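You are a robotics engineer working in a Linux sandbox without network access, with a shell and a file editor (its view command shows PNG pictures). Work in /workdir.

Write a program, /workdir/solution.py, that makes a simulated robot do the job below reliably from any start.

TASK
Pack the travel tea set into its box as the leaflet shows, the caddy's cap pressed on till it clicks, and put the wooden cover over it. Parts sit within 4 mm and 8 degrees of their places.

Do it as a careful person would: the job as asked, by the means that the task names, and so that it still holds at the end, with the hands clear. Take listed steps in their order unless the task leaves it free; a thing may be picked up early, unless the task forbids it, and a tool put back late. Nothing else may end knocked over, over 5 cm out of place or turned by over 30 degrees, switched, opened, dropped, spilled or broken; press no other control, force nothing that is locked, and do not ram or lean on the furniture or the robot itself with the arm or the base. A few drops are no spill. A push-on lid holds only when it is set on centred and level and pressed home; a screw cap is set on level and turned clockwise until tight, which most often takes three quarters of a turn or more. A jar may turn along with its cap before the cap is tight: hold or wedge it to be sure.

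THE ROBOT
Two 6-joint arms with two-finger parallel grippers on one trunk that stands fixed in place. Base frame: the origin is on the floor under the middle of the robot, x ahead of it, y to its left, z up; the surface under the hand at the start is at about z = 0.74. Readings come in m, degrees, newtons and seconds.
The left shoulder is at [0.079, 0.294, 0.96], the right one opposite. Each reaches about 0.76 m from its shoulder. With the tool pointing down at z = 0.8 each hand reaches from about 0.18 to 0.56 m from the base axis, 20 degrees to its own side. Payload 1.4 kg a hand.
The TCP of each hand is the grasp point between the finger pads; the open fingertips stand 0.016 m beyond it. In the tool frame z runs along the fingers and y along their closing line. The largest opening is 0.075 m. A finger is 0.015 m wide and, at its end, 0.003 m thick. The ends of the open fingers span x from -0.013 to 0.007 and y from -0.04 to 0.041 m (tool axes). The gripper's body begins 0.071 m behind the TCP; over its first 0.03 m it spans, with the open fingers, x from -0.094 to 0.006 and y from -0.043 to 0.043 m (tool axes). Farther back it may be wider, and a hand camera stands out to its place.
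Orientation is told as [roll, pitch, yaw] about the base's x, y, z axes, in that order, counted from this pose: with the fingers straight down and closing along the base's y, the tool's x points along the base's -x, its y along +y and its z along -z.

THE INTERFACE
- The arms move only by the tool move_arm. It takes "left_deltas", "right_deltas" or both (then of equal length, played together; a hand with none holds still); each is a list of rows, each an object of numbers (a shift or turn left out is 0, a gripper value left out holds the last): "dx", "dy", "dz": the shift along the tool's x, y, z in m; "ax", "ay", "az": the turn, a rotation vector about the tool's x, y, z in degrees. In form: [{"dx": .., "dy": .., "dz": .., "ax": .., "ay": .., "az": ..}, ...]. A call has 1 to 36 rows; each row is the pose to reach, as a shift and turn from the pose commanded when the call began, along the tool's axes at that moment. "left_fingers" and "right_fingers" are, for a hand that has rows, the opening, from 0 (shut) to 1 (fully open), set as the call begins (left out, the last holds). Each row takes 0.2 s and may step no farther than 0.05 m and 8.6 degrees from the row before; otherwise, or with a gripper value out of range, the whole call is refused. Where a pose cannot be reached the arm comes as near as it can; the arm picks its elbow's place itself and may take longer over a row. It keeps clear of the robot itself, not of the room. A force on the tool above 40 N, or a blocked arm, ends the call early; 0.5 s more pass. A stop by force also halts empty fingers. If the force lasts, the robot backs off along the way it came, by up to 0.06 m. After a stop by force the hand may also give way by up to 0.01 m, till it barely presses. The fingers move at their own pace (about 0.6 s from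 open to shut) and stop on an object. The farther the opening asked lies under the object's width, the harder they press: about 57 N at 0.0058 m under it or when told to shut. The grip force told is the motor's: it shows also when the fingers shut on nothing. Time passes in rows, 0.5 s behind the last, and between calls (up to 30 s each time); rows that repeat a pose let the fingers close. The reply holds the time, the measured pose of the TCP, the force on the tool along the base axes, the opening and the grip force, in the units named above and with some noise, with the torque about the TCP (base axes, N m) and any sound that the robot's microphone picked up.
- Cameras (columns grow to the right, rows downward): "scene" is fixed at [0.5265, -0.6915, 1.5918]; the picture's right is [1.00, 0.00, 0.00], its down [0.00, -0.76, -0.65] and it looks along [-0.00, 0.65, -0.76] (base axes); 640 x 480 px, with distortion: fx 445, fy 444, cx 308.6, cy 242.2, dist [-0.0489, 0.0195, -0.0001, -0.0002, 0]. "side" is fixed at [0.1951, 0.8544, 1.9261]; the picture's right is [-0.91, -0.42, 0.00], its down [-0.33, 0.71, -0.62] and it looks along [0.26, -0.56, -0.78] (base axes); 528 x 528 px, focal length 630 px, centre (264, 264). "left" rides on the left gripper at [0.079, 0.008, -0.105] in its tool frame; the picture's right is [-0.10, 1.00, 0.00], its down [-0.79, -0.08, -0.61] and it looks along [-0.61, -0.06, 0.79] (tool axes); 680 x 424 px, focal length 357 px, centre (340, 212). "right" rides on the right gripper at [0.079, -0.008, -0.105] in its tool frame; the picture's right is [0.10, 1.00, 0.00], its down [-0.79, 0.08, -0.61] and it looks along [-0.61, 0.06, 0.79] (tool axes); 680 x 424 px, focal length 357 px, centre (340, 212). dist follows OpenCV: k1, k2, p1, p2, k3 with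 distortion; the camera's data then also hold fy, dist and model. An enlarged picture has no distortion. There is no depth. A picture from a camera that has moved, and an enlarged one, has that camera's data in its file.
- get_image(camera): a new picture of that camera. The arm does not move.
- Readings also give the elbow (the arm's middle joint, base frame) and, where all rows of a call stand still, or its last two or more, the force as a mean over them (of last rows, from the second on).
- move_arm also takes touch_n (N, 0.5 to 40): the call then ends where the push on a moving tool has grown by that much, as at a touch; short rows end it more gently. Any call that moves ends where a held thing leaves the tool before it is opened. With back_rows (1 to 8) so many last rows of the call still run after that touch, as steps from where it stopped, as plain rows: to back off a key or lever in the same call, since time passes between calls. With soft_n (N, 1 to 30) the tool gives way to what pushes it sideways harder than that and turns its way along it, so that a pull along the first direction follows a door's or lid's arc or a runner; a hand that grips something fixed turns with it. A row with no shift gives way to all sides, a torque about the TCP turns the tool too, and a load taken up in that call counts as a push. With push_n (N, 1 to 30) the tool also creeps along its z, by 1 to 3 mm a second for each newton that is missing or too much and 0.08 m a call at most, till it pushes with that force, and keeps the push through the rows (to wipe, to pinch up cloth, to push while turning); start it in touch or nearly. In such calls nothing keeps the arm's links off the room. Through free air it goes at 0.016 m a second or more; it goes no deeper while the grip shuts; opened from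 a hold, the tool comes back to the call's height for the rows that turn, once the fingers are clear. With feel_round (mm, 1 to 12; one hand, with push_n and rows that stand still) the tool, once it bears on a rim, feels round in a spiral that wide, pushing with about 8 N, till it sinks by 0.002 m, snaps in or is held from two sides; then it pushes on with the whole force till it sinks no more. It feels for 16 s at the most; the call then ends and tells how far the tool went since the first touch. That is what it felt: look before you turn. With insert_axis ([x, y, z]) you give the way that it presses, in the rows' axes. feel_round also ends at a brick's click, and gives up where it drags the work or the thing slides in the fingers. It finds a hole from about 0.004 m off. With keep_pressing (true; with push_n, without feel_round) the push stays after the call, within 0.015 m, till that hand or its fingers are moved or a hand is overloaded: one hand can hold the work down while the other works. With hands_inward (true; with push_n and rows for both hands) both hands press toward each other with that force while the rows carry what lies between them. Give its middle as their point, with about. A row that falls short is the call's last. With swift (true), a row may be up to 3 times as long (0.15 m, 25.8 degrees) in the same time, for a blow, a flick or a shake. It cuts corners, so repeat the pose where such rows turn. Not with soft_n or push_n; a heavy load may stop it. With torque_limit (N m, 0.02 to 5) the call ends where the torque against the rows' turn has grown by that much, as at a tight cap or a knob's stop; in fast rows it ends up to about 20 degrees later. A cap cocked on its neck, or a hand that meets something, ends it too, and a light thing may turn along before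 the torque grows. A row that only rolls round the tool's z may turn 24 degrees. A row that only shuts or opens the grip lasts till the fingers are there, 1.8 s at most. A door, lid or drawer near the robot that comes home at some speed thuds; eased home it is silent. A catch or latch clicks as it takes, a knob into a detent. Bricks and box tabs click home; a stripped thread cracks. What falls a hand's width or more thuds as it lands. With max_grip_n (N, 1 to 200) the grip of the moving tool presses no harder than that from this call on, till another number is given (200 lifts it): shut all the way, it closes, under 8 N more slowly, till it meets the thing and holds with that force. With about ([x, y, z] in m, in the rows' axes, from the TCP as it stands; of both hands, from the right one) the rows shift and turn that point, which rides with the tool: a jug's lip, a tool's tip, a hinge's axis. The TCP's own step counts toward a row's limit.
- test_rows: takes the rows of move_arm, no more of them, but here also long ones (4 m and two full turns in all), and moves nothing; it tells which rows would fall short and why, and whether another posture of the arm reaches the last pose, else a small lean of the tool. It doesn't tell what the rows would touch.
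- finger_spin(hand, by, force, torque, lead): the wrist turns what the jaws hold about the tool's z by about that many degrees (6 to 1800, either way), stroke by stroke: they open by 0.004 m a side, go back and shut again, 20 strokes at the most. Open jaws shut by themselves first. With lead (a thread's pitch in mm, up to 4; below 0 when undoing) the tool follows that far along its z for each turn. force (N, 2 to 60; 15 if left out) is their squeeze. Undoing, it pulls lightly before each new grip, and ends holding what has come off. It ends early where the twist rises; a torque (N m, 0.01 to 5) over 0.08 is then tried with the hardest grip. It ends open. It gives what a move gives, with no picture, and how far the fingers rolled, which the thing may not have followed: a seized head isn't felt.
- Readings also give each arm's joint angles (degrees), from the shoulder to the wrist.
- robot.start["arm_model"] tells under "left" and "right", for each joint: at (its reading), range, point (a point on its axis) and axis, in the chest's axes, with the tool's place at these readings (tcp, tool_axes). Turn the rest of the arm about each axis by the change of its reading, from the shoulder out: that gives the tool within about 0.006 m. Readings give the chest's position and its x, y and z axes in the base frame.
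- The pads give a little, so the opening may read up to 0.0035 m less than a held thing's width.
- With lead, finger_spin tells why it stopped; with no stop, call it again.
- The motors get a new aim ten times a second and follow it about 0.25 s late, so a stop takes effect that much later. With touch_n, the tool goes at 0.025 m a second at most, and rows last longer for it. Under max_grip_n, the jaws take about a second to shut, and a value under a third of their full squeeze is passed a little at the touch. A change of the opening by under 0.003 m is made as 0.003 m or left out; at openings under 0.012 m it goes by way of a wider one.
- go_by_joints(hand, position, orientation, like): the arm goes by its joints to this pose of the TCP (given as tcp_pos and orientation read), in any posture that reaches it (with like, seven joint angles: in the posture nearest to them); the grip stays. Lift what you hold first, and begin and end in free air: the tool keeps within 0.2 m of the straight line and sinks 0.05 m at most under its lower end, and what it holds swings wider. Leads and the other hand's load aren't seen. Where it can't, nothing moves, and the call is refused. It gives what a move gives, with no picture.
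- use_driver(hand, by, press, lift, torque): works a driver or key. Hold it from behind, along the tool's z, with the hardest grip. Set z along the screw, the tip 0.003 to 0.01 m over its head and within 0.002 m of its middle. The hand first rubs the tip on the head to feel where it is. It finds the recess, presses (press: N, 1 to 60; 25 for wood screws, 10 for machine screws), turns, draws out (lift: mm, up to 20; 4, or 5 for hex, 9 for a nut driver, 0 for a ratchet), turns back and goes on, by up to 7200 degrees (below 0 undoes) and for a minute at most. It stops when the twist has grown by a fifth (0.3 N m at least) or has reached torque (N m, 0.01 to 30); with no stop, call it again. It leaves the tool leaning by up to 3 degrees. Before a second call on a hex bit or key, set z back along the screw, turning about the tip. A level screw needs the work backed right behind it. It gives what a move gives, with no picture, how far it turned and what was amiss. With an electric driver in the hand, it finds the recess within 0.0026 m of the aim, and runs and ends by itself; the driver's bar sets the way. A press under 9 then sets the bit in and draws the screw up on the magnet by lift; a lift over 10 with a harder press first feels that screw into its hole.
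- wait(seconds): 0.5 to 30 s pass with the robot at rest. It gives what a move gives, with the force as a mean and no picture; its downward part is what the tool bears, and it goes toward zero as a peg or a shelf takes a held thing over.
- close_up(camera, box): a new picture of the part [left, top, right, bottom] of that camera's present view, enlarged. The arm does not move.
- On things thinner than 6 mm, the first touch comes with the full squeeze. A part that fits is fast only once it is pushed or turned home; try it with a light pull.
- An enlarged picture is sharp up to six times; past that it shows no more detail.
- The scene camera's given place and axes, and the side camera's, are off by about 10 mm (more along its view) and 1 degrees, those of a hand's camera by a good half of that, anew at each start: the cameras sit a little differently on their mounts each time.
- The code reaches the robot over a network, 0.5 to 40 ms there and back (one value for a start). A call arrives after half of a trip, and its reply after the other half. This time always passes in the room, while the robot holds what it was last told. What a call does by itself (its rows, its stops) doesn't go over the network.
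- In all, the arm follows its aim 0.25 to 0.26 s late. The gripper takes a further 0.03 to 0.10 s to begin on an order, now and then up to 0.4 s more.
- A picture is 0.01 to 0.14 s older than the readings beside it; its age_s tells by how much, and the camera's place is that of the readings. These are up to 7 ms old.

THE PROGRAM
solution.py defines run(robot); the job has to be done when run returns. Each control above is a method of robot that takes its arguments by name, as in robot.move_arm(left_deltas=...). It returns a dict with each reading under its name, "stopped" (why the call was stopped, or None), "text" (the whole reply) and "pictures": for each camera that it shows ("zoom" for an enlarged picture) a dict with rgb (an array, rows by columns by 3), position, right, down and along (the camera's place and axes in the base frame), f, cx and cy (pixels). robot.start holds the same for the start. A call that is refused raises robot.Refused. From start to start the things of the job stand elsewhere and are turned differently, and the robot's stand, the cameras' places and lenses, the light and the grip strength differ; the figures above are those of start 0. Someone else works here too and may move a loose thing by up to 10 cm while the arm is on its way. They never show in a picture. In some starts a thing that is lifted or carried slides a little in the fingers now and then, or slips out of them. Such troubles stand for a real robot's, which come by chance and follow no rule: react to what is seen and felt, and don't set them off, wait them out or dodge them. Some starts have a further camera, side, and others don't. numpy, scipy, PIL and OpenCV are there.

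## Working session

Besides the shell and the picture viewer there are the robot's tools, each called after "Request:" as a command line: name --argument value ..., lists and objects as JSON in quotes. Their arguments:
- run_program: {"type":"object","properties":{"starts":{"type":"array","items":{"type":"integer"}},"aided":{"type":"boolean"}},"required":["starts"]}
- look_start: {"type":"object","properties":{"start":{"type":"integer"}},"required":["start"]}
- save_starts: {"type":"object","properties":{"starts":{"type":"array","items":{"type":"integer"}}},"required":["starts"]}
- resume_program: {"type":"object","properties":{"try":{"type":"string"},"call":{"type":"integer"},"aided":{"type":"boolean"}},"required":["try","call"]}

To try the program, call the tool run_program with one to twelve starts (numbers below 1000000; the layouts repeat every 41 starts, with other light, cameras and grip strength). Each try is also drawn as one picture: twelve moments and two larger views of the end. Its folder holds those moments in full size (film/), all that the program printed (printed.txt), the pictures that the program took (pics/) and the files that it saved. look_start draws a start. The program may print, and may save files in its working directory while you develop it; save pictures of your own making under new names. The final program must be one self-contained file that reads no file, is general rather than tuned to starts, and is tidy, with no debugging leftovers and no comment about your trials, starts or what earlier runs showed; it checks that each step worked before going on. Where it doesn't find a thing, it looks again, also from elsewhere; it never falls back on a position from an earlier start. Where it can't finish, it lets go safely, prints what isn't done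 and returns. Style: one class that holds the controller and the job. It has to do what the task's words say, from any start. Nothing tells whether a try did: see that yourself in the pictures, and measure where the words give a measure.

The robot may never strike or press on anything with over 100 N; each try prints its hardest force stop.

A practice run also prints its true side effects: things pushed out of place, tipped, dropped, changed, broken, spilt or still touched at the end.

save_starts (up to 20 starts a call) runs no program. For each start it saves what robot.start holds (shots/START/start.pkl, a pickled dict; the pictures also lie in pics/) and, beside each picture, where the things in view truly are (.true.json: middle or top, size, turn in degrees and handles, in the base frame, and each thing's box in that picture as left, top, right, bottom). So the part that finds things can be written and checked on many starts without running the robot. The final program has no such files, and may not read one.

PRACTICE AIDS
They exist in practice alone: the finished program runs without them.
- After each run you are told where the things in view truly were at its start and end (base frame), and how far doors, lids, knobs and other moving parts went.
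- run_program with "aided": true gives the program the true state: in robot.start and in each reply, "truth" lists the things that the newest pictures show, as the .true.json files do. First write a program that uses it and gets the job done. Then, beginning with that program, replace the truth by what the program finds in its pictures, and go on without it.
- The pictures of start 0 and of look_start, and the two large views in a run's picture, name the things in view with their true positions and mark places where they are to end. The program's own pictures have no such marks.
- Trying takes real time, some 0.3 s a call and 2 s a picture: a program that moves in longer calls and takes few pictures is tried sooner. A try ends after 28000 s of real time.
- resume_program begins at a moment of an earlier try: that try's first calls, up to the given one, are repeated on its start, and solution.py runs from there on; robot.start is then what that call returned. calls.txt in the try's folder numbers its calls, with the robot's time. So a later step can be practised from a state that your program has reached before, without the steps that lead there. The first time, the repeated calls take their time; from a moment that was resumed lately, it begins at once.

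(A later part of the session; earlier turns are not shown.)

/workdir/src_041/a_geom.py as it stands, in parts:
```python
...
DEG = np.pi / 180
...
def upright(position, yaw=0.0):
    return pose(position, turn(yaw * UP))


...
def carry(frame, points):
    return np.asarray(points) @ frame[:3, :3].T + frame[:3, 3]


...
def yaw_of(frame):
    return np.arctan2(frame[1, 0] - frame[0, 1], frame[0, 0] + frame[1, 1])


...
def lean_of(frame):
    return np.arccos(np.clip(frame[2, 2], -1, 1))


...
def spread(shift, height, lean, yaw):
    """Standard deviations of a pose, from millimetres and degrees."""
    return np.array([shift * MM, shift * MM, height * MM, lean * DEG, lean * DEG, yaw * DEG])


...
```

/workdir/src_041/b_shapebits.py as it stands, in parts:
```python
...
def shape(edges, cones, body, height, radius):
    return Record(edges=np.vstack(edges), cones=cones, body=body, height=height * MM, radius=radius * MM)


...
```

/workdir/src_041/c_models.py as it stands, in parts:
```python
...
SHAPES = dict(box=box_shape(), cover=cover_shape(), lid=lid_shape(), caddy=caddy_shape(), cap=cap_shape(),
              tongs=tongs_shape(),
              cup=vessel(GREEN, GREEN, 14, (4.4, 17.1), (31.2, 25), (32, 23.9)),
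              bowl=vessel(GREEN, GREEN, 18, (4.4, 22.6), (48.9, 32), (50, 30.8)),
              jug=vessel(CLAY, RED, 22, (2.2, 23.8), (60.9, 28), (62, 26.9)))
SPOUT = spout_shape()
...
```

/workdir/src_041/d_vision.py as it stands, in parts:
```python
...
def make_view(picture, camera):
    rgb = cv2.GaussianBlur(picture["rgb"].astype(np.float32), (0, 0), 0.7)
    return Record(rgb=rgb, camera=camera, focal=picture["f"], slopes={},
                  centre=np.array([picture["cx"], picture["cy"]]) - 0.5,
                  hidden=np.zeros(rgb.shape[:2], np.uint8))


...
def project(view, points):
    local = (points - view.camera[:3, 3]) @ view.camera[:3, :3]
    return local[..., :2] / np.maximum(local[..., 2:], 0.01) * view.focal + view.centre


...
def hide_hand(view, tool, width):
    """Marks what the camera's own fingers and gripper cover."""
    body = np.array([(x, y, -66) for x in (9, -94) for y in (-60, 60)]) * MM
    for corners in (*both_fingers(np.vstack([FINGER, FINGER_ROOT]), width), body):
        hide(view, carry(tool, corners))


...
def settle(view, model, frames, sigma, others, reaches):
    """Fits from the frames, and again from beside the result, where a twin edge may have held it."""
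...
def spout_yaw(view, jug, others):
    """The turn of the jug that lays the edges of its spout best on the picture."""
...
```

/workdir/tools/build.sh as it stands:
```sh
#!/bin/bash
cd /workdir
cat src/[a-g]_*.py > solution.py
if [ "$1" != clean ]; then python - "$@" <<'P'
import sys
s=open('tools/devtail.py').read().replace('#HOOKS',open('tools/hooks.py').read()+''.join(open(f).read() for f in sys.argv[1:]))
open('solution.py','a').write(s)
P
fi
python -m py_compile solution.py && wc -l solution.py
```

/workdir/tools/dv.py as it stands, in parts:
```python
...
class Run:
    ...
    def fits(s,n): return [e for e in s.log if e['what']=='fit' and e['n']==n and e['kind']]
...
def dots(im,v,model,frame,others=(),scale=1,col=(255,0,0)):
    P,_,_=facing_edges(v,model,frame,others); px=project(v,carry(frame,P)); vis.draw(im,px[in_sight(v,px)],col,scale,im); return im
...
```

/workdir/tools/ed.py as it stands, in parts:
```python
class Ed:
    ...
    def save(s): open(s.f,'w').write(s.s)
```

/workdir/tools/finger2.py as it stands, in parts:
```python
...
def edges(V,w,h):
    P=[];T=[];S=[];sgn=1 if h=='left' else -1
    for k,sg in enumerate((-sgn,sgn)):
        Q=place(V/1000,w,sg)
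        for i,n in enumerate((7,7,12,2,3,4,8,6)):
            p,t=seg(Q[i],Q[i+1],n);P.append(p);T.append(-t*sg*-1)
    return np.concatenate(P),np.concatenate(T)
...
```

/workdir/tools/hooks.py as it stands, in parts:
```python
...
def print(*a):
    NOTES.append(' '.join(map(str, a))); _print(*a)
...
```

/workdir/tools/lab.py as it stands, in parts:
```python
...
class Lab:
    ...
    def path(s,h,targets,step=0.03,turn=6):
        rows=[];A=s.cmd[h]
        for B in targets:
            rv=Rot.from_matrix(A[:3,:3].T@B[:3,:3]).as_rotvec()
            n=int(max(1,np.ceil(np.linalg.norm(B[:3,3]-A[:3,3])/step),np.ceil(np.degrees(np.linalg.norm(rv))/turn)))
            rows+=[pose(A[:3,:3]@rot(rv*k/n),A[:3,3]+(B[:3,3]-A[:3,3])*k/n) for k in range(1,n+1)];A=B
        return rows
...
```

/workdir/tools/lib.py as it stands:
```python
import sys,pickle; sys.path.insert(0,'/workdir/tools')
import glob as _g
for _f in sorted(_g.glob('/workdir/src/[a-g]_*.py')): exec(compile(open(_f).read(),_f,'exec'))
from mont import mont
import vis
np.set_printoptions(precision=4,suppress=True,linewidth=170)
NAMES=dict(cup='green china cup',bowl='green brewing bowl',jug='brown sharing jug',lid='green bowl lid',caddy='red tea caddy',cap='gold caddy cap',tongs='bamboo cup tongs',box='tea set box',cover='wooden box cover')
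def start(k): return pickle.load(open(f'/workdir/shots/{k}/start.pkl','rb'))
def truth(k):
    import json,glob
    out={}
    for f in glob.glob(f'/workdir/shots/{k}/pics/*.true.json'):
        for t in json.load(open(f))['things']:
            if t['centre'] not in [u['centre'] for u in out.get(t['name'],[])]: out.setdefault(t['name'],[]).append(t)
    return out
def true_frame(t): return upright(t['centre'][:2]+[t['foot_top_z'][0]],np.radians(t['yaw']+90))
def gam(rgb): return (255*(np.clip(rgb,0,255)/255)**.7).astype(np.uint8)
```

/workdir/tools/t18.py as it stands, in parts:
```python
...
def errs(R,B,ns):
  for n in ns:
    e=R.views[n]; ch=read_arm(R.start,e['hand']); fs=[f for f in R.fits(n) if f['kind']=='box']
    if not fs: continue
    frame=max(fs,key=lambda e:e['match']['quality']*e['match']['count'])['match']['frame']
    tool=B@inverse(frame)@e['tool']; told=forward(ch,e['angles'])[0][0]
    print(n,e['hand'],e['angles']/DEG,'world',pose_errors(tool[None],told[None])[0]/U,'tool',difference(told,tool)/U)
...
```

```bash
cd /workdir/tools; cat > t32.py <<'E'
from dv import *
import re
for d in sorted(glob.glob('/workdir/runs/03[01]_*')+glob.glob('/workdir/runs/02[5-9]_*')+glob.glob('/workdir/runs/042_*')):
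    if not os.path.exists(d+'/notes.txt') or not os.path.exists(d+'/dev.pkl'): continue
    notes=open(d+'/notes.txt').read()
    if 'calibrated' not in notes: continue
    R=Run(os.path.basename(d)); out=[]; last=None
    picks=len(re.findall('picked jug',notes))
    steps=[int(x) for x in re.findall(r'\[(\d+)\] step jug',notes)]; ends=[int(x) for x in re.findall(r'\[(\d+)\] seated jug',notes)]
    if not steps or not ends: continue
    for n,e in R.views.items():
        if steps[0]<n<=ends[0]+6 and e['truth']:
            t=[t for t in e['truth'] if t['name']==NAMES['jug']]; b=[f for k,f in e['things'] if k=='jug']
            if t and b:
                err=(t[0]['yaw']+90-yaw_of(b[0])/DEG+180)%360-180
                out.append(f"{'*' if e['load']=='jug' else ''}{err:.0f}")
    print(os.path.basename(d)[:3],os.path.basename(d)[9:],picks,' '.join(out[2:]),'| seen',re.findall(r'seated jug \w+ \[.* (\S+)\]',notes)[:1])
E
python t32.py
```

```text
025 0 1 -1 -1 *-1 *2 *2 *2 1 1 -2 -2 -2 | seen ['3.1']
025 1 1 -2 -2 *-1 *-1 *-2 *-2 -2 -2 -2 -2 -2 | seen ['0.1']
025 10 1 -0 -0 *-0 *0 *0 *0 *-0 *-0 *-0 *-0 -0 -0 -0 -0 -0 | seen ['0.3']
025 12 1 -0 -0 *-0 *-1 *-1 *-1 *-1 -1 -1 -1 -1 -1 | seen ['0.2']
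025 13 1 -1 -1 *-1 *-1 *-1 *-1 *-1 -1 -1 -1 -1 -1 | seen ['0.1']
025 14 1 2 2 *2 *3 *3 *3 3 3 3 2 2 | seen ['0.3']
025 2 1 -1 -1 *-1 *-2 *-1 *-1 *-1 *-1 -1 -1 -1 -1 -1 | seen ['0.5']
025 5 1 1 1 *1 *1 *1 *1 1 1 1 1 1 | seen ['0.2']
025 6 1 1 1 *1 *1 *1 *1 *1 1 1 1 1 1 | seen ['0.3']
025 8 1 1 1 *1 *1 *1 *1 *1 *1 1 1 1 1 1 | seen ['0.3']
025 9 1 -3 -3 *-3 *-3 *-3 *-3 *-3 -3 -3 -3 -3 -3 | seen ['0.3']
029 11 2 0 0 *0 0 0 *0 *0 *0 *0 0 0 -1 -1 -1 | seen ['0.8']
029 18 2 2 2 *2 1 -7 -7 1 1 *2 *1 *2 *2 2 2 1 1 1 | seen []
029 19 1 1 1 *2 *1 *1 *1 *1 1 1 1 1 1 | seen []
029 24 1 1 1 *1 *1 *1 *1 *1 1 1 2 2 2 | seen ['-0.5']
029 27 1 -0 -0 *-0 *-0 *-0 *0 0 0 0 -0 -0 | seen ['0.1']
029 31 1 -1 -1 *-1 *-1 *-1 *-1 *-0 *-1 *-1 *-1 -1 -1 0 0 0 | seen ['-0.5']
029 32 1 -0 -0 *-1 *0 *-1 *-1 -1 -1 -1 -1 -1 | seen ['-0.1']
029 36 1 -0 -0 *-1 *-3 *-3 *-3 -3 -3 -0 -0 -0 | seen ['-2.5']
029 37 2 1 1 *1 1 1 *1 *1 *1 *1 *1 1 1 1 1 1 | seen ['0.3']
029 39 1 1 1 *1 *1 *1 *1 1 1 1 1 1 | seen ['0.6']
030 16 1 2 2 *1 *1 *2 *1 *2 *1 1 1 1 1 1 | seen ['0.2']
030 17 1 2 2 *3 *3 *3 *3 3 3 2 2 2 | seen ['1.2']
030 18 2 1 1 *1 1 1 *1 *1 *1 *1 1 1 -0 -0 -0 | seen ['1.1']
030 20 1 -1 -1 *-1 *-1 *-1 *-1 -1 -1 -1 -1 -1 | seen ['0.5']
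030 21 1 2 2 *2 *1 *1 *1 1 1 3 3 3 | seen ['-2.2']
030 22 1 1 1 *1 *4 *4 *4 4 4 2 2 2 | seen ['2.1']
030 23 1 -0 -0 *-0 *-0 *-0 *-0 -0 -0 1 1 1 | seen ['-0.8']
030 24 1 1 1 *1 *1 *1 *1 *0 *0 *0 0 0 1 1 1 | seen ['-0.9']
030 25 1 2 2 *2 *2 *2 *1 *1 1 1 2 2 2 | seen ['-1.3']
030 26 1 1 1 *2 *1 *1 *1 1 1 1 1 1 | seen ['0.1']
030 28 1 3 3 *3 *7 *7 *7 7 7 3 3 3 | seen ['4.4']
030 29 1 1 1 *2 *1 *1 *1 1 1 1 1 1 | seen []
031 28 1 2 2 *2 *2 *2 *2 2 2 2 2 2 | seen ['0.2']
031 42 1 -2 -2 *-2 *-1 *-1 *-1 *-1 *-1 -1 -1 -0 -1 -1 | seen ['-0.7']
031 43 1 -2 -2 *-2 *-2 *-2 *-2 *-2 -2 -2 -1 -1 -1 | seen ['-0.8']
031 45 1 -1 -1 *-1 *-1 *-1 *-1 *-1 *-1 -1 -1 -1 -2 -2 | seen []
031 48 1 1 1 *1 *0 *0 *0 0 0 1 1 1 | seen ['-0.6']
031 50 1 -3 -3 *-2 *1 *1 *1 *1 *1 *1 *1 2 2 -2 -2 -2 | seen ['4.1']
031 56 1 1 1 *1 *1 *1 *1 *1 -0 -0 2 2 2 | seen ['-1.8']
031 71 1 -1 -1 *-1 *-1 *-1 *-1 *-1 -1 -1 -1 -1 -1 | seen ['-0.3']
031 74 1 -1 -1 *0 *-1 *-1 *-1 -1 -1 0 0 0 | seen ['-0.9']
031 75 1 -0 -0 *-0 *0 *0 *0 *0 0 0 1 1 1 | seen ['-1.2']
031 76 1 3 3 3 3 3 3 1 1 *1 *1 *1 *1 *1 2 2 3 3 3 | seen []
031 79 1 -0 -0 *1 *1 *0 *0 0 0 0 0 0 | seen []
042 119 2 0 0 *0 3 3 *3 *6 *6 *6 6 6 1 1 1 | seen ['5.3']
```

```bash
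cd /workdir; grep -n -A14 "SPOUT" src/c_models.py | head -60; sed -n 60,175p src/d_vision.py
```

```text
106:SPOUT = spout_shape()
107-
108-# The outline of a finger as its camera sees it: x, distance from the pad's face, z.
109-FINGER = np.array([(7.1, 20.5, -46), (7, 13.5, -29), (6.6, 7.3, -13.2), (6.3, 2.5, 14.6), (5.5, 0, 14.4),
110-                   (-4.8, 0, 14.3), (-17.3, 0, 0.3), (-34.8, 1.1, -19.5), (-48.6, 2, -35)]) * MM
111-FINGER_ROOT = np.array([(-78, 3, -68), (-40, 30, -70), (7, 31, -70), (7, 27, -59)]) * MM
112-OPENING = 0.075
113-
114-
115-def both_fingers(points, width):
116-    return [(points + [0, width / 2, 0]) * [1, side, 1] for side in (-1, 1)]
117-
118-
119-def finger_shape(width):
120-    rows = []
    toward = eye - side.start - height * axis
    cosine = (side.radii[0] + flare * height) / (np.linalg.norm(toward) + 1e-9)
    if abs(cosine) > 0.95:
        return np.zeros((0, 12))
    along = (np.arange(side.count)[:, None] + 0.5) / side.count * length
    rows = []
    for sign in (-1, 1):
        outward = cosine * unit(toward) + sign * np.sqrt(1 - cosine ** 2) * np.cross(axis, unit(toward))
        points = side.start + along * axis + (side.radii[0] + flare * along) * outward
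        rows.append(np.c_[points, np.tile(np.r_[axis + flare * outward, -outward, side.paint], (side.count, 1))])
    return np.vstack(rows)


def facing_edges(view, model, frame, others=()):
    """Points, normals in the picture and paints of the edges that no body hides."""
    eye = carry(inverse(frame), view.camera[:3, 3])
    sight = unit(eye - model.edges[:, :3])
    first, second = np.sum(sight * model.edges[:, 12:15], 1), np.sum(sight * model.edges[:, 15:18], 1)
    shown = np.where(model.edges[:, 18] > 0, first * second < 0, (first > 0.05) & (second > 0.05))
    rows = np.vstack([model.edges[shown, :12]] + [cone_outline(side, eye) for side in model.cones])
    rays = rows[:, None, :3] + unit(eye - rows[:, :3])[:, None] * RAY_STEPS[:, None]
    free = model.body(rays).min(1) > -0.7 * MM
    for other, place in others:
        free &= other.body(carry(inverse(place) @ frame, rays)).min(1) > 0.3 * MM
    rows = rows[free & ((carry(frame, rows[:, :3]) - view.camera[:3, 3]) @ view.camera[:3, 2] > 0.03)]
    pixels, ahead, inward = (project(view, carry(frame, rows[:, :3] + 1e-4 * step))
                             for step in (0, rows[:, 3:6], rows[:, 6:9]))
    normals = unit((ahead - pixels)[:, ::-1] * [-1, 1])
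    normals *= np.where(np.sum(normals * (inward - pixels), 1) < 0, -1, 1)[:, None]
    return rows[:, :3], normals, rows[:, 9:12]


def trace(view, pixels, normals, paints, reach):
    """Looks along each normal for a sharp edge: how far, whether found, whether the paint is right."""
    steps = np.arange(-reach - 5, reach + 5.1, 0.5)
    line = pixels[:, None] + steps[:, None] * normals[:, None]
    aside = (normals[:, ::-1] * [-1, 1])[:, None]
    colours = sum(lookup(view.rgb, line + k * aside, cv2.INTER_CUBIC) for k in (-1.5, 0, 1.5)) / 3
    shades = tones(colours)
    painted = np.einsum("nsc,nc->ns", shades, paints)
    behind = np.max([np.roll(painted, -depth, 1) for depth in (3, 6, 9)], 0) - np.roll(painted, 3, 1)
    fitting = np.where(paints.any(1, keepdims=True), np.clip(behind / 0.2 - 0.15, 0, 1), 1)
    sharpness = np.linalg.norm((np.roll(shades, -2, 1) - np.roll(shades, 2, 1)) * [2, 0.8, 0.8], axis=2)
    peak = (sharpness >= np.roll(sharpness, 1, 1)) & (sharpness > np.roll(sharpness, -1, 1))
    peak &= (sharpness > 0.07) & (np.abs(steps) <= reach)
    merit = peak * (fitting + 0.04) * np.minimum(sharpness, 0.5) * np.exp(-1.5 * (steps / reach) ** 2)
    best = merit.argmax(1)
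    # The middle of the edge is taken from the plain colours, where blur doesn't shift it.
    change = np.roll(colours, -1, 1) - np.roll(colours, 1, 1)
    rise = np.einsum("nsc,nc->ns", change, change[np.arange(len(best)), best])
    rise *= np.abs(steps - steps[best, None]) <= 1.5
    rise = np.maximum(rise - 0.4 * rise.max(1, keepdims=True), 0) + 1e-9
    return rise @ steps / rise.sum(1), merit.max(1) > 0.01, fitting[np.arange(len(best)), best] > 0.03


def fit(views, model, frame, sigma, others=(), reaches=(9, 6, 4, 3, 2.5), expected=None):
    """Moves the model from frame until its edges lie on those in the pictures.

    sigma tells how far it may be from the expected pose.  quality is the share of
    the edges in sight that were met, and seen is their share of all facing edges.
    """
    expected = frame if expected is None else expected
    for reach in reaches:
        matches, proper, facing, shown = [], [], 0, 0
        for view in views:
            points, normals, paints = facing_edges(view, model, frame, others)
            pixels = project(view, carry(frame, points))
            clear = in_sight(view, pixels)
            facing, shown = facing + len(points), shown + clear.sum()
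            if clear.any():
                offsets, found, painted = trace(view, pixels[clear], normals[clear], paints[clear], reach)
                goals = np.sum(pixels * normals, 1)[clear] + offsets
                matches.append((view, points[clear][found], normals[clear][found], goals[found]))
                proper += list(painted[found])
        if sum(proper) < 12:
            return Record(frame=frame, quality=0.0, seen=shown / max(facing, 1), count=0)
        for _ in range(3):
            misses, slopes = (np.concatenate(part) for part in zip(*(edge_misses(frame, *m) for m in matches)))
            scale = max(0.5, reach / 5)
            weights = 1 / (scale ** 2 + misses ** 2) * min(0.5, 60 / len(misses))
            certainty = slopes.T @ (weights[:, None] * slopes)
            pull = difference(frame, expected) / sigma ** 2 - slopes.T @ (weights * misses)
            frame = nudged(frame, np.linalg.solve(certainty + np.diag(sigma ** -2), pull))
    met = np.sum((np.abs(misses) < 1.2) & proper)
    return Record(frame=frame, start=expected, quality=met / shown, seen=shown / facing, count=met)


def edge_misses(frame, view, points, normals, goals):
    """Pixels by which edge points miss their goals, and how a nudge changes that."""
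    to_camera = inverse(view.camera) @ frame
    local = carry(to_camera, points)
    flat = np.sum(local[:, :2] / local[:, 2:] * normals, 1)
    pull = (np.c_[normals, -flat] * view.focal / local[:, 2:]) @ to_camera[:3, :3]
    return flat * view.focal + normals @ view.centre - goals, np.c_[pull, np.cross(points, pull)]


def paint_slopes(view, paint, blur):
    """The gradient of a paint over the picture."""
    if (paint, blur) not in view.slopes:
        smooth = cv2.GaussianBlur(tones(view.rgb) @ np.float32(paint), (0, 0), blur)
        view.slopes[paint, blur] = np.dstack([cv2.Sobel(smooth, -1, 1, 0), cv2.Sobel(smooth, -1, 0, 1)]) * (blur / 3)
    return view.slopes[paint, blur]


def scan(view, model, frame, shifts, blur, others=(), plain=False):
    """How well the model's painted edges, and the plain ones too if asked, lie on the picture after each shift."""
    points, normals, paints = facing_edges(view, model, frame, others)
    used = np.flatnonzero(paints.any(1) | plain)
    used = used[::1 + len(used) // 100]
    total, shown = np.zeros(len(shifts)), np.zeros(len(shifts))
    for paint in set(map(tuple, paints[used])):
        rows = used[(paints[used] == paint).all(1)]
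        pixels = project(view, carry(frame, points[rows]) + shifts[:, None])
        slopes = lookup(paint_slopes(view, paint if any(paint) else DARK, blur), pixels)
        length, clear = np.hypot(slopes[..., 0], slopes[..., 1]) + 1e-6, in_sight(view, pixels)
        cosine = np.einsum("snc,nc->sn", slopes, normals[rows]) / length
```

```bash
cd /workdir/tools; cat > t33.py <<'E'
from dv import *
import re
cases=[]
for d in sorted(glob.glob('/workdir/runs/03[01]_*')+glob.glob('/workdir/runs/02[5-9]_*')+glob.glob('/workdir/runs/042_*')):
    if not os.path.exists(d+'/notes.txt') or not os.path.exists(d+'/dev.pkl'): continue
    notes=open(d+'/notes.txt').read()
    if 'calibrated' not in notes: continue
    R=Run(os.path.basename(d))
    for n,e in R.views.items():
        fs=[f for f in R.fits(n) if f['kind']=='jug' and f['reaches'][0]==30]
        if e['zoom'] and fs and e['truth']:
            t=[t for t in e['truth'] if t['name']==NAMES['jug']]
            if not t: continue
            cases.append(dict(run=os.path.basename(d),n=n,e={k:v for k,v in e.items() if k!='truth'},file=R.files[n],true=t[0]))
pickle.dump(cases,open('/tmp/spout.pkl','wb')); print(len(cases))
E
python t33.py; cat > t34.py <<'E'
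from dv import *
cases=pickle.load(open('/tmp/spout.pkl','rb'))
def load(c):
    e=c['e']; rgb=np.array(Image.open(c['file']).convert('RGB'))
    v=make_view(dict(rgb=rgb,f=e['focal'],cx=e['centre'][0]+.5,cy=e['centre'][1]+.5),e['camera']); hide_hand(v,e['tool'],e['width'])
    others=[(SHAPES[k],f) for k,f in e['things'] if k!='jug']; f=[f for k,f in e['things'] if k=='jug'][0]
    return rgb,v,others,f
if __name__=='__main__':
    ims=[]; errs=[]
    for c in cases:
        rgb,v,others,f=load(c)
        m=settle(v,SHAPES['jug'],[f],spread(4,2,1,0.01),others,(30,20,14,9,6,4,3,2.5))
        yaw,score=spout_yaw(v,m.frame,others); fr=m.frame@upright((0,0,0),yaw)
        err=(c['true']['yaw']+90-yaw_of(fr)/DEG+180)%360-180; c['frame']=m.frame; c['err']=err; c['yaw']=yaw; errs.append(err)
        if abs(err)>2.3:
            print(c['run'],c['n'],f'err {err:.1f} score {score:.1f} q {m.quality:.2f} lean {lean_of(m.frame)/DEG:.1f}')
            im=gam(rgb).copy(); im=cv2.resize(im,None,fx=2,fy=2,interpolation=cv2.INTER_CUBIC); dots(im,v,SPOUT,fr,[(SHAPES['jug'],fr)],2); dots(im,v,SHAPES['jug'],fr,others,2,(0,255,255))
            x,y=(project(v,carry(fr,np.r_[SPOUT.edges[:,:3].mean(0)]))*2).astype(int); x=np.clip(x,150,im.shape[1]-150); y=np.clip(y,150,im.shape[0]-150)
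            ims.append(im[y-150:y+150,x-150:x+150])
    print(np.round(np.percentile(np.abs(errs),[50,80,90,95,100]),1),np.mean(errs))
    pickle.dump(cases,open('/tmp/spout.pkl','wb'))
    ims=ims[:10]; ims+=[ims[0]*0]*(-len(ims)%5)
    Image.fromarray(np.vstack([np.hstack(ims[i:i+5]) for i in range(0,len(ims),5)])).save('/tmp/sp.png')
E
python t34.py
```

```text
102
025_start14 91 err 2.5 score 17.5 q 0.89 lean 0.7
025_start14 111 err 2.6 score 15.1 q 0.79 lean 0.2
025_start9 92 err -3.1 score 16.9 q 0.79 lean 0.9
025_start9 114 err -2.9 score 13.9 q 0.68 lean 0.1
029_start17 109 err -133.8 score 2.8 q 0.11 lean 0.6
030_start21 91 err 2.4 score 17.2 q 0.82 lean 0.9
030_start21 111 err 2.7 score 14.0 q 0.83 lean 0.3
030_start25 117 err 2.5 score 15.2 q 0.71 lean 0.1
030_start28 90 err 3.0 score 16.7 q 0.72 lean 1.3
030_start28 110 err 2.6 score 13.6 q 0.80 lean 0.4
031_start50 94 err -3.1 score 17.1 q 0.78 lean 0.7
031_start76 94 err 157.0 score 4.6 q 0.10 lean 1.5
031_start76 97 err -49.0 score 6.1 q 0.00 lean 0.9
031_start76 100 err 118.0 score 4.3 q 0.15 lean 1.0
031_start76 130 err 3.2 score 14.4 q 0.83 lean 0.2
[  1.1   2.    2.6   3.1 157. ] 1.2852048077544633
```

View /tmp/sp.png

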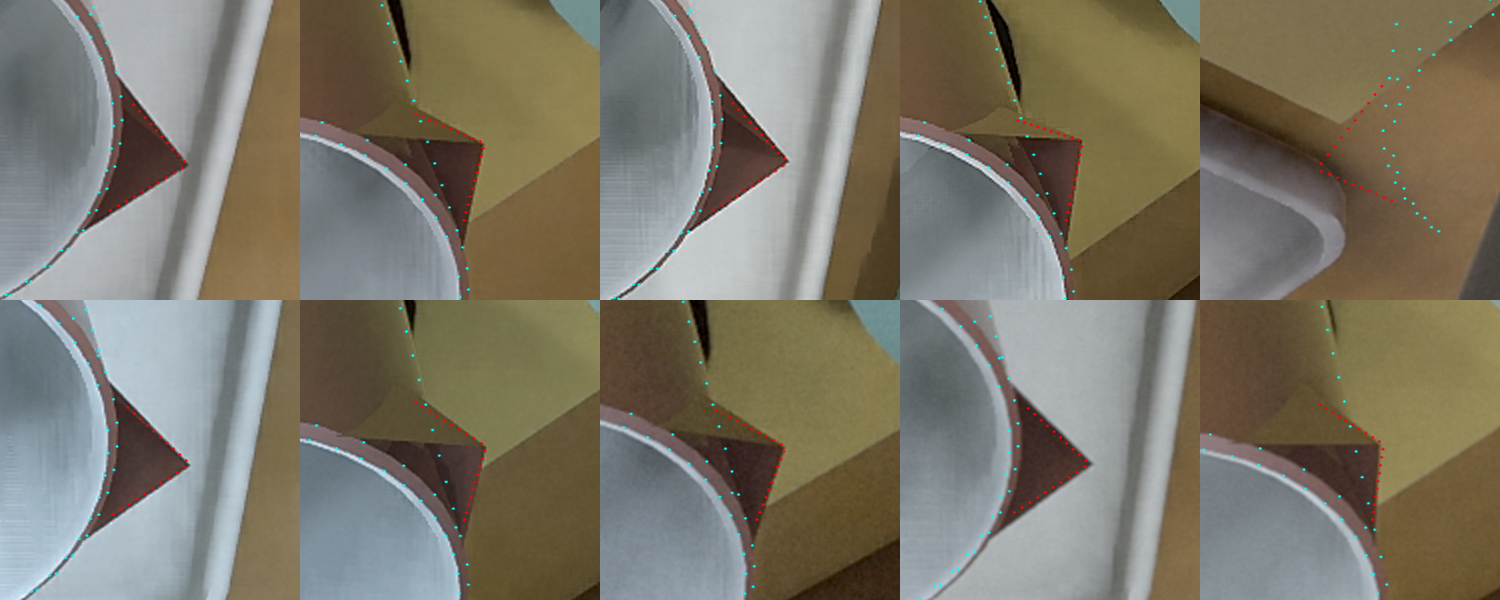

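```bash
cd /workdir; grep -n -A16 "^def spout_shape" src/c_models.py; grep -n -B1 -A6 "jug" src/c_models.py | head -50; cd tools; python - <<'E'
import pickle,collections,numpy as np
cs=pickle.load(open('/tmp/spout.pkl','rb')); d=collections.defaultdict(list)
for c in cs:
    if abs(c['err'])<20: d[c['run']].append(c['err'])
print(' | '.join(k.replace('_start','/')+' '+' '.join(f'{e:.1f}' for e in v) for k,v in d.items()))
print(cs[0]['true'])
E
```

```text
90:def spout_shape():
91-    """The jug's spout, a wedge that points along +y."""
92-    tip, keel = np.array([0, 36, 62.0]), np.array([0, 27, 47.0])
93-    shares = np.linspace(0.05, 0.8, 10)[:, None]
94-    roots = [np.array([side * 9, 26.5, 61.5]) for side in (-1, 1)]
95-    cheeks = [unit(np.cross(root - tip, keel - tip)) * side for side, root in zip((-1, 1), roots)]
96-    edges = [edge(tip + shares * (root - tip), UP, cheek, OUTLINE, CLAY) for root, cheek in zip(roots, cheeks)]
97-    edges.append(edge(tip + shares * (keel - tip), *cheeks, OUTLINE, CLAY))
98-    return shape(edges, [], block(3, 2, 57, 61, (0, 29)), 62, 36)
99-
100-
101-SHAPES = dict(box=box_shape(), cover=cover_shape(), lid=lid_shape(), caddy=caddy_shape(), cap=cap_shape(),
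102-              tongs=tongs_shape(),
103-              cup=vessel(GREEN, GREEN, 14, (4.4, 17.1), (31.2, 25), (32, 23.9)),
104-              bowl=vessel(GREEN, GREEN, 18, (4.4, 22.6), (48.9, 32), (50, 30.8)),
105-              jug=vessel(CLAY, RED, 22, (2.2, 23.8), (60.9, 28), (62, 26.9)))
106-SPOUT = spout_shape()
1-SLAB_TOP, FOAM_TOP, CRADLE_TOP = 12, 25.7, 32.7
2:HOLES = dict(bowl=((40, 78), 26.7), jug=((40, -6), 27.2), caddy=((40, -83), 24.2), cup=((-43, 82), 21.8))
3-CRADLE = (-46, -36)
4-BAR_HEIGHT = 113
5-
6-
7-def box_shape():
8-    top, slab = rectangle(83.5, 122.5), rectangle(89.7, 128.7, 12)
--
90-def spout_shape():
91:    """The jug's spout, a wedge that points along +y."""
92-    tip, keel = np.array([0, 36, 62.0]), np.array([0, 27, 47.0])
93-    shares = np.linspace(0.05, 0.8, 10)[:, None]
94-    roots = [np.array([side * 9, 26.5, 61.5]) for side in (-1, 1)]
95-    cheeks = [unit(np.cross(root - tip, keel - tip)) * side for side, root in zip((-1, 1), roots)]
96-    edges = [edge(tip + shares * (root - tip), UP, cheek, OUTLINE, CLAY) for root, cheek in zip(roots, cheeks)]
97-    edges.append(edge(tip + shares * (keel - tip), *cheeks, OUTLINE, CLAY))
--
104-              bowl=vessel(GREEN, GREEN, 18, (4.4, 22.6), (48.9, 32), (50, 30.8)),
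105:              jug=vessel(CLAY, RED, 22, (2.2, 23.8), (60.9, 28), (62, 26.9)))
106-SPOUT = spout_shape()
107-
108-# The outline of a finger as its camera sees it: x, distance from the pad's face, z.
109-FINGER = np.array([(7.1, 20.5, -46), (7, 13.5, -29), (6.6, 7.3, -13.2), (6.3, 2.5, 14.6), (5.5, 0, 14.4),
110-                   (-4.8, 0, 14.3), (-17.3, 0, 0.3), (-34.8, 1.1, -19.5), (-48.6, 2, -35)]) * MM
111-FINGER_ROOT = np.array([(-78, 3, -68), (-40, 30, -70), (7, 31, -70), (7, 27, -59)]) * MM
025/0 -1.2 -1.9 | 025/1 -1.8 -1.7 | 025/10 -0.1 -0.1 | 025/11 0.3 0.5 0.5 0.3 | 025/12 -0.4 -0.9 | 025/13 -1.4 -0.8 | 025/14 2.5 2.6 | 025/2 -1.1 -1.2 | 025/5 1.3 1.1 | 025/6 1.2 0.8 | 025/8 1.1 0.7 | 025/9 -3.1 -2.9 | 029/11 0.1 -0.8 | 029/17 2.2 | 029/18 1.9 1.3 1.2 | 029/19 1.2 1.3 | 029/24 1.1 2.2 | 029/27 -0.1 0.0 | 029/31 -1.1 0.2 | 029/32 -0.5 -0.8 | 029/36 -0.4 -0.2 | 029/37 1.1 1.1 | 029/39 1.4 1.3 | 030/16 2.1 0.9 | 030/17 2.0 2.1 | 030/18 1.0 -0.1 | 030/20 -0.9 -1.2 | 030/21 2.4 2.7 | 030/22 1.3 1.9 | 030/23 -0.3 0.6 | 030/24 1.0 1.5 | 030/25 1.9 2.5 | 030/26 0.8 1.3 | 030/28 3.0 2.6 | 030/29 0.7 1.1 | 031/28 2.0 1.8 | 031/42 -1.8 -0.5 | 031/43 -2.0 -0.8 | 031/45 -1.0 -1.4 | 031/48 1.0 1.3 | 031/50 -3.1 -1.9 | 031/56 0.9 1.7 | 031/71 -1.0 -0.8 | 031/74 -0.8 0.3 | 031/75 -0.0 1.4 | 031/76 0.9 3.2 | 031/79 -0.1 0.2 | 042/119 0.1 0.8
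{'name': 'brown sharing jug', 'centre': [0.537, 0.391, 0.775], 'size': [0.064, 0.056, 0.062], 'yaw': -83.0, 'tilt': 0, 'foot_top_z': [0.744, 0.806]}
```

```bash
cd /workdir/tools; cat > t35.py <<'E'
from dv import *
import collections
cs=pickle.load(open('/tmp/spout.pkl','rb')); d=collections.defaultdict(list); errs=[]; runs={}
for c in cs:
    if abs(c['err'])>20: continue
    if c['run'] not in runs:
        R=Run(c['run']); runs[c['run']]={n:[t['yaw'] for t in e['truth'] if t['name']==NAMES['box']] for n,e in R.views.items() if e['truth']}
    ys=runs[c['run']]; by=[ys[n][0] for n in sorted(ys,key=lambda n:abs(n-c['n'])) if ys[n]][0]
    e=c['err']-(by+90-yaw_of(c['e']['box'])/DEG); errs.append(e)
print(np.round(np.percentile(np.abs(errs),[50,80,90,95,100]),1),np.mean(errs).round(2))
E
python t35.py
```

```text
[0.7 1.  1.2 1.3 2. ] 0.59
```

```bash
cd /workdir; tools/build.sh clean; cmp solution.py runs/041_start81/solution.py && echo identical
```

```text
1671 solution.py
identical
```

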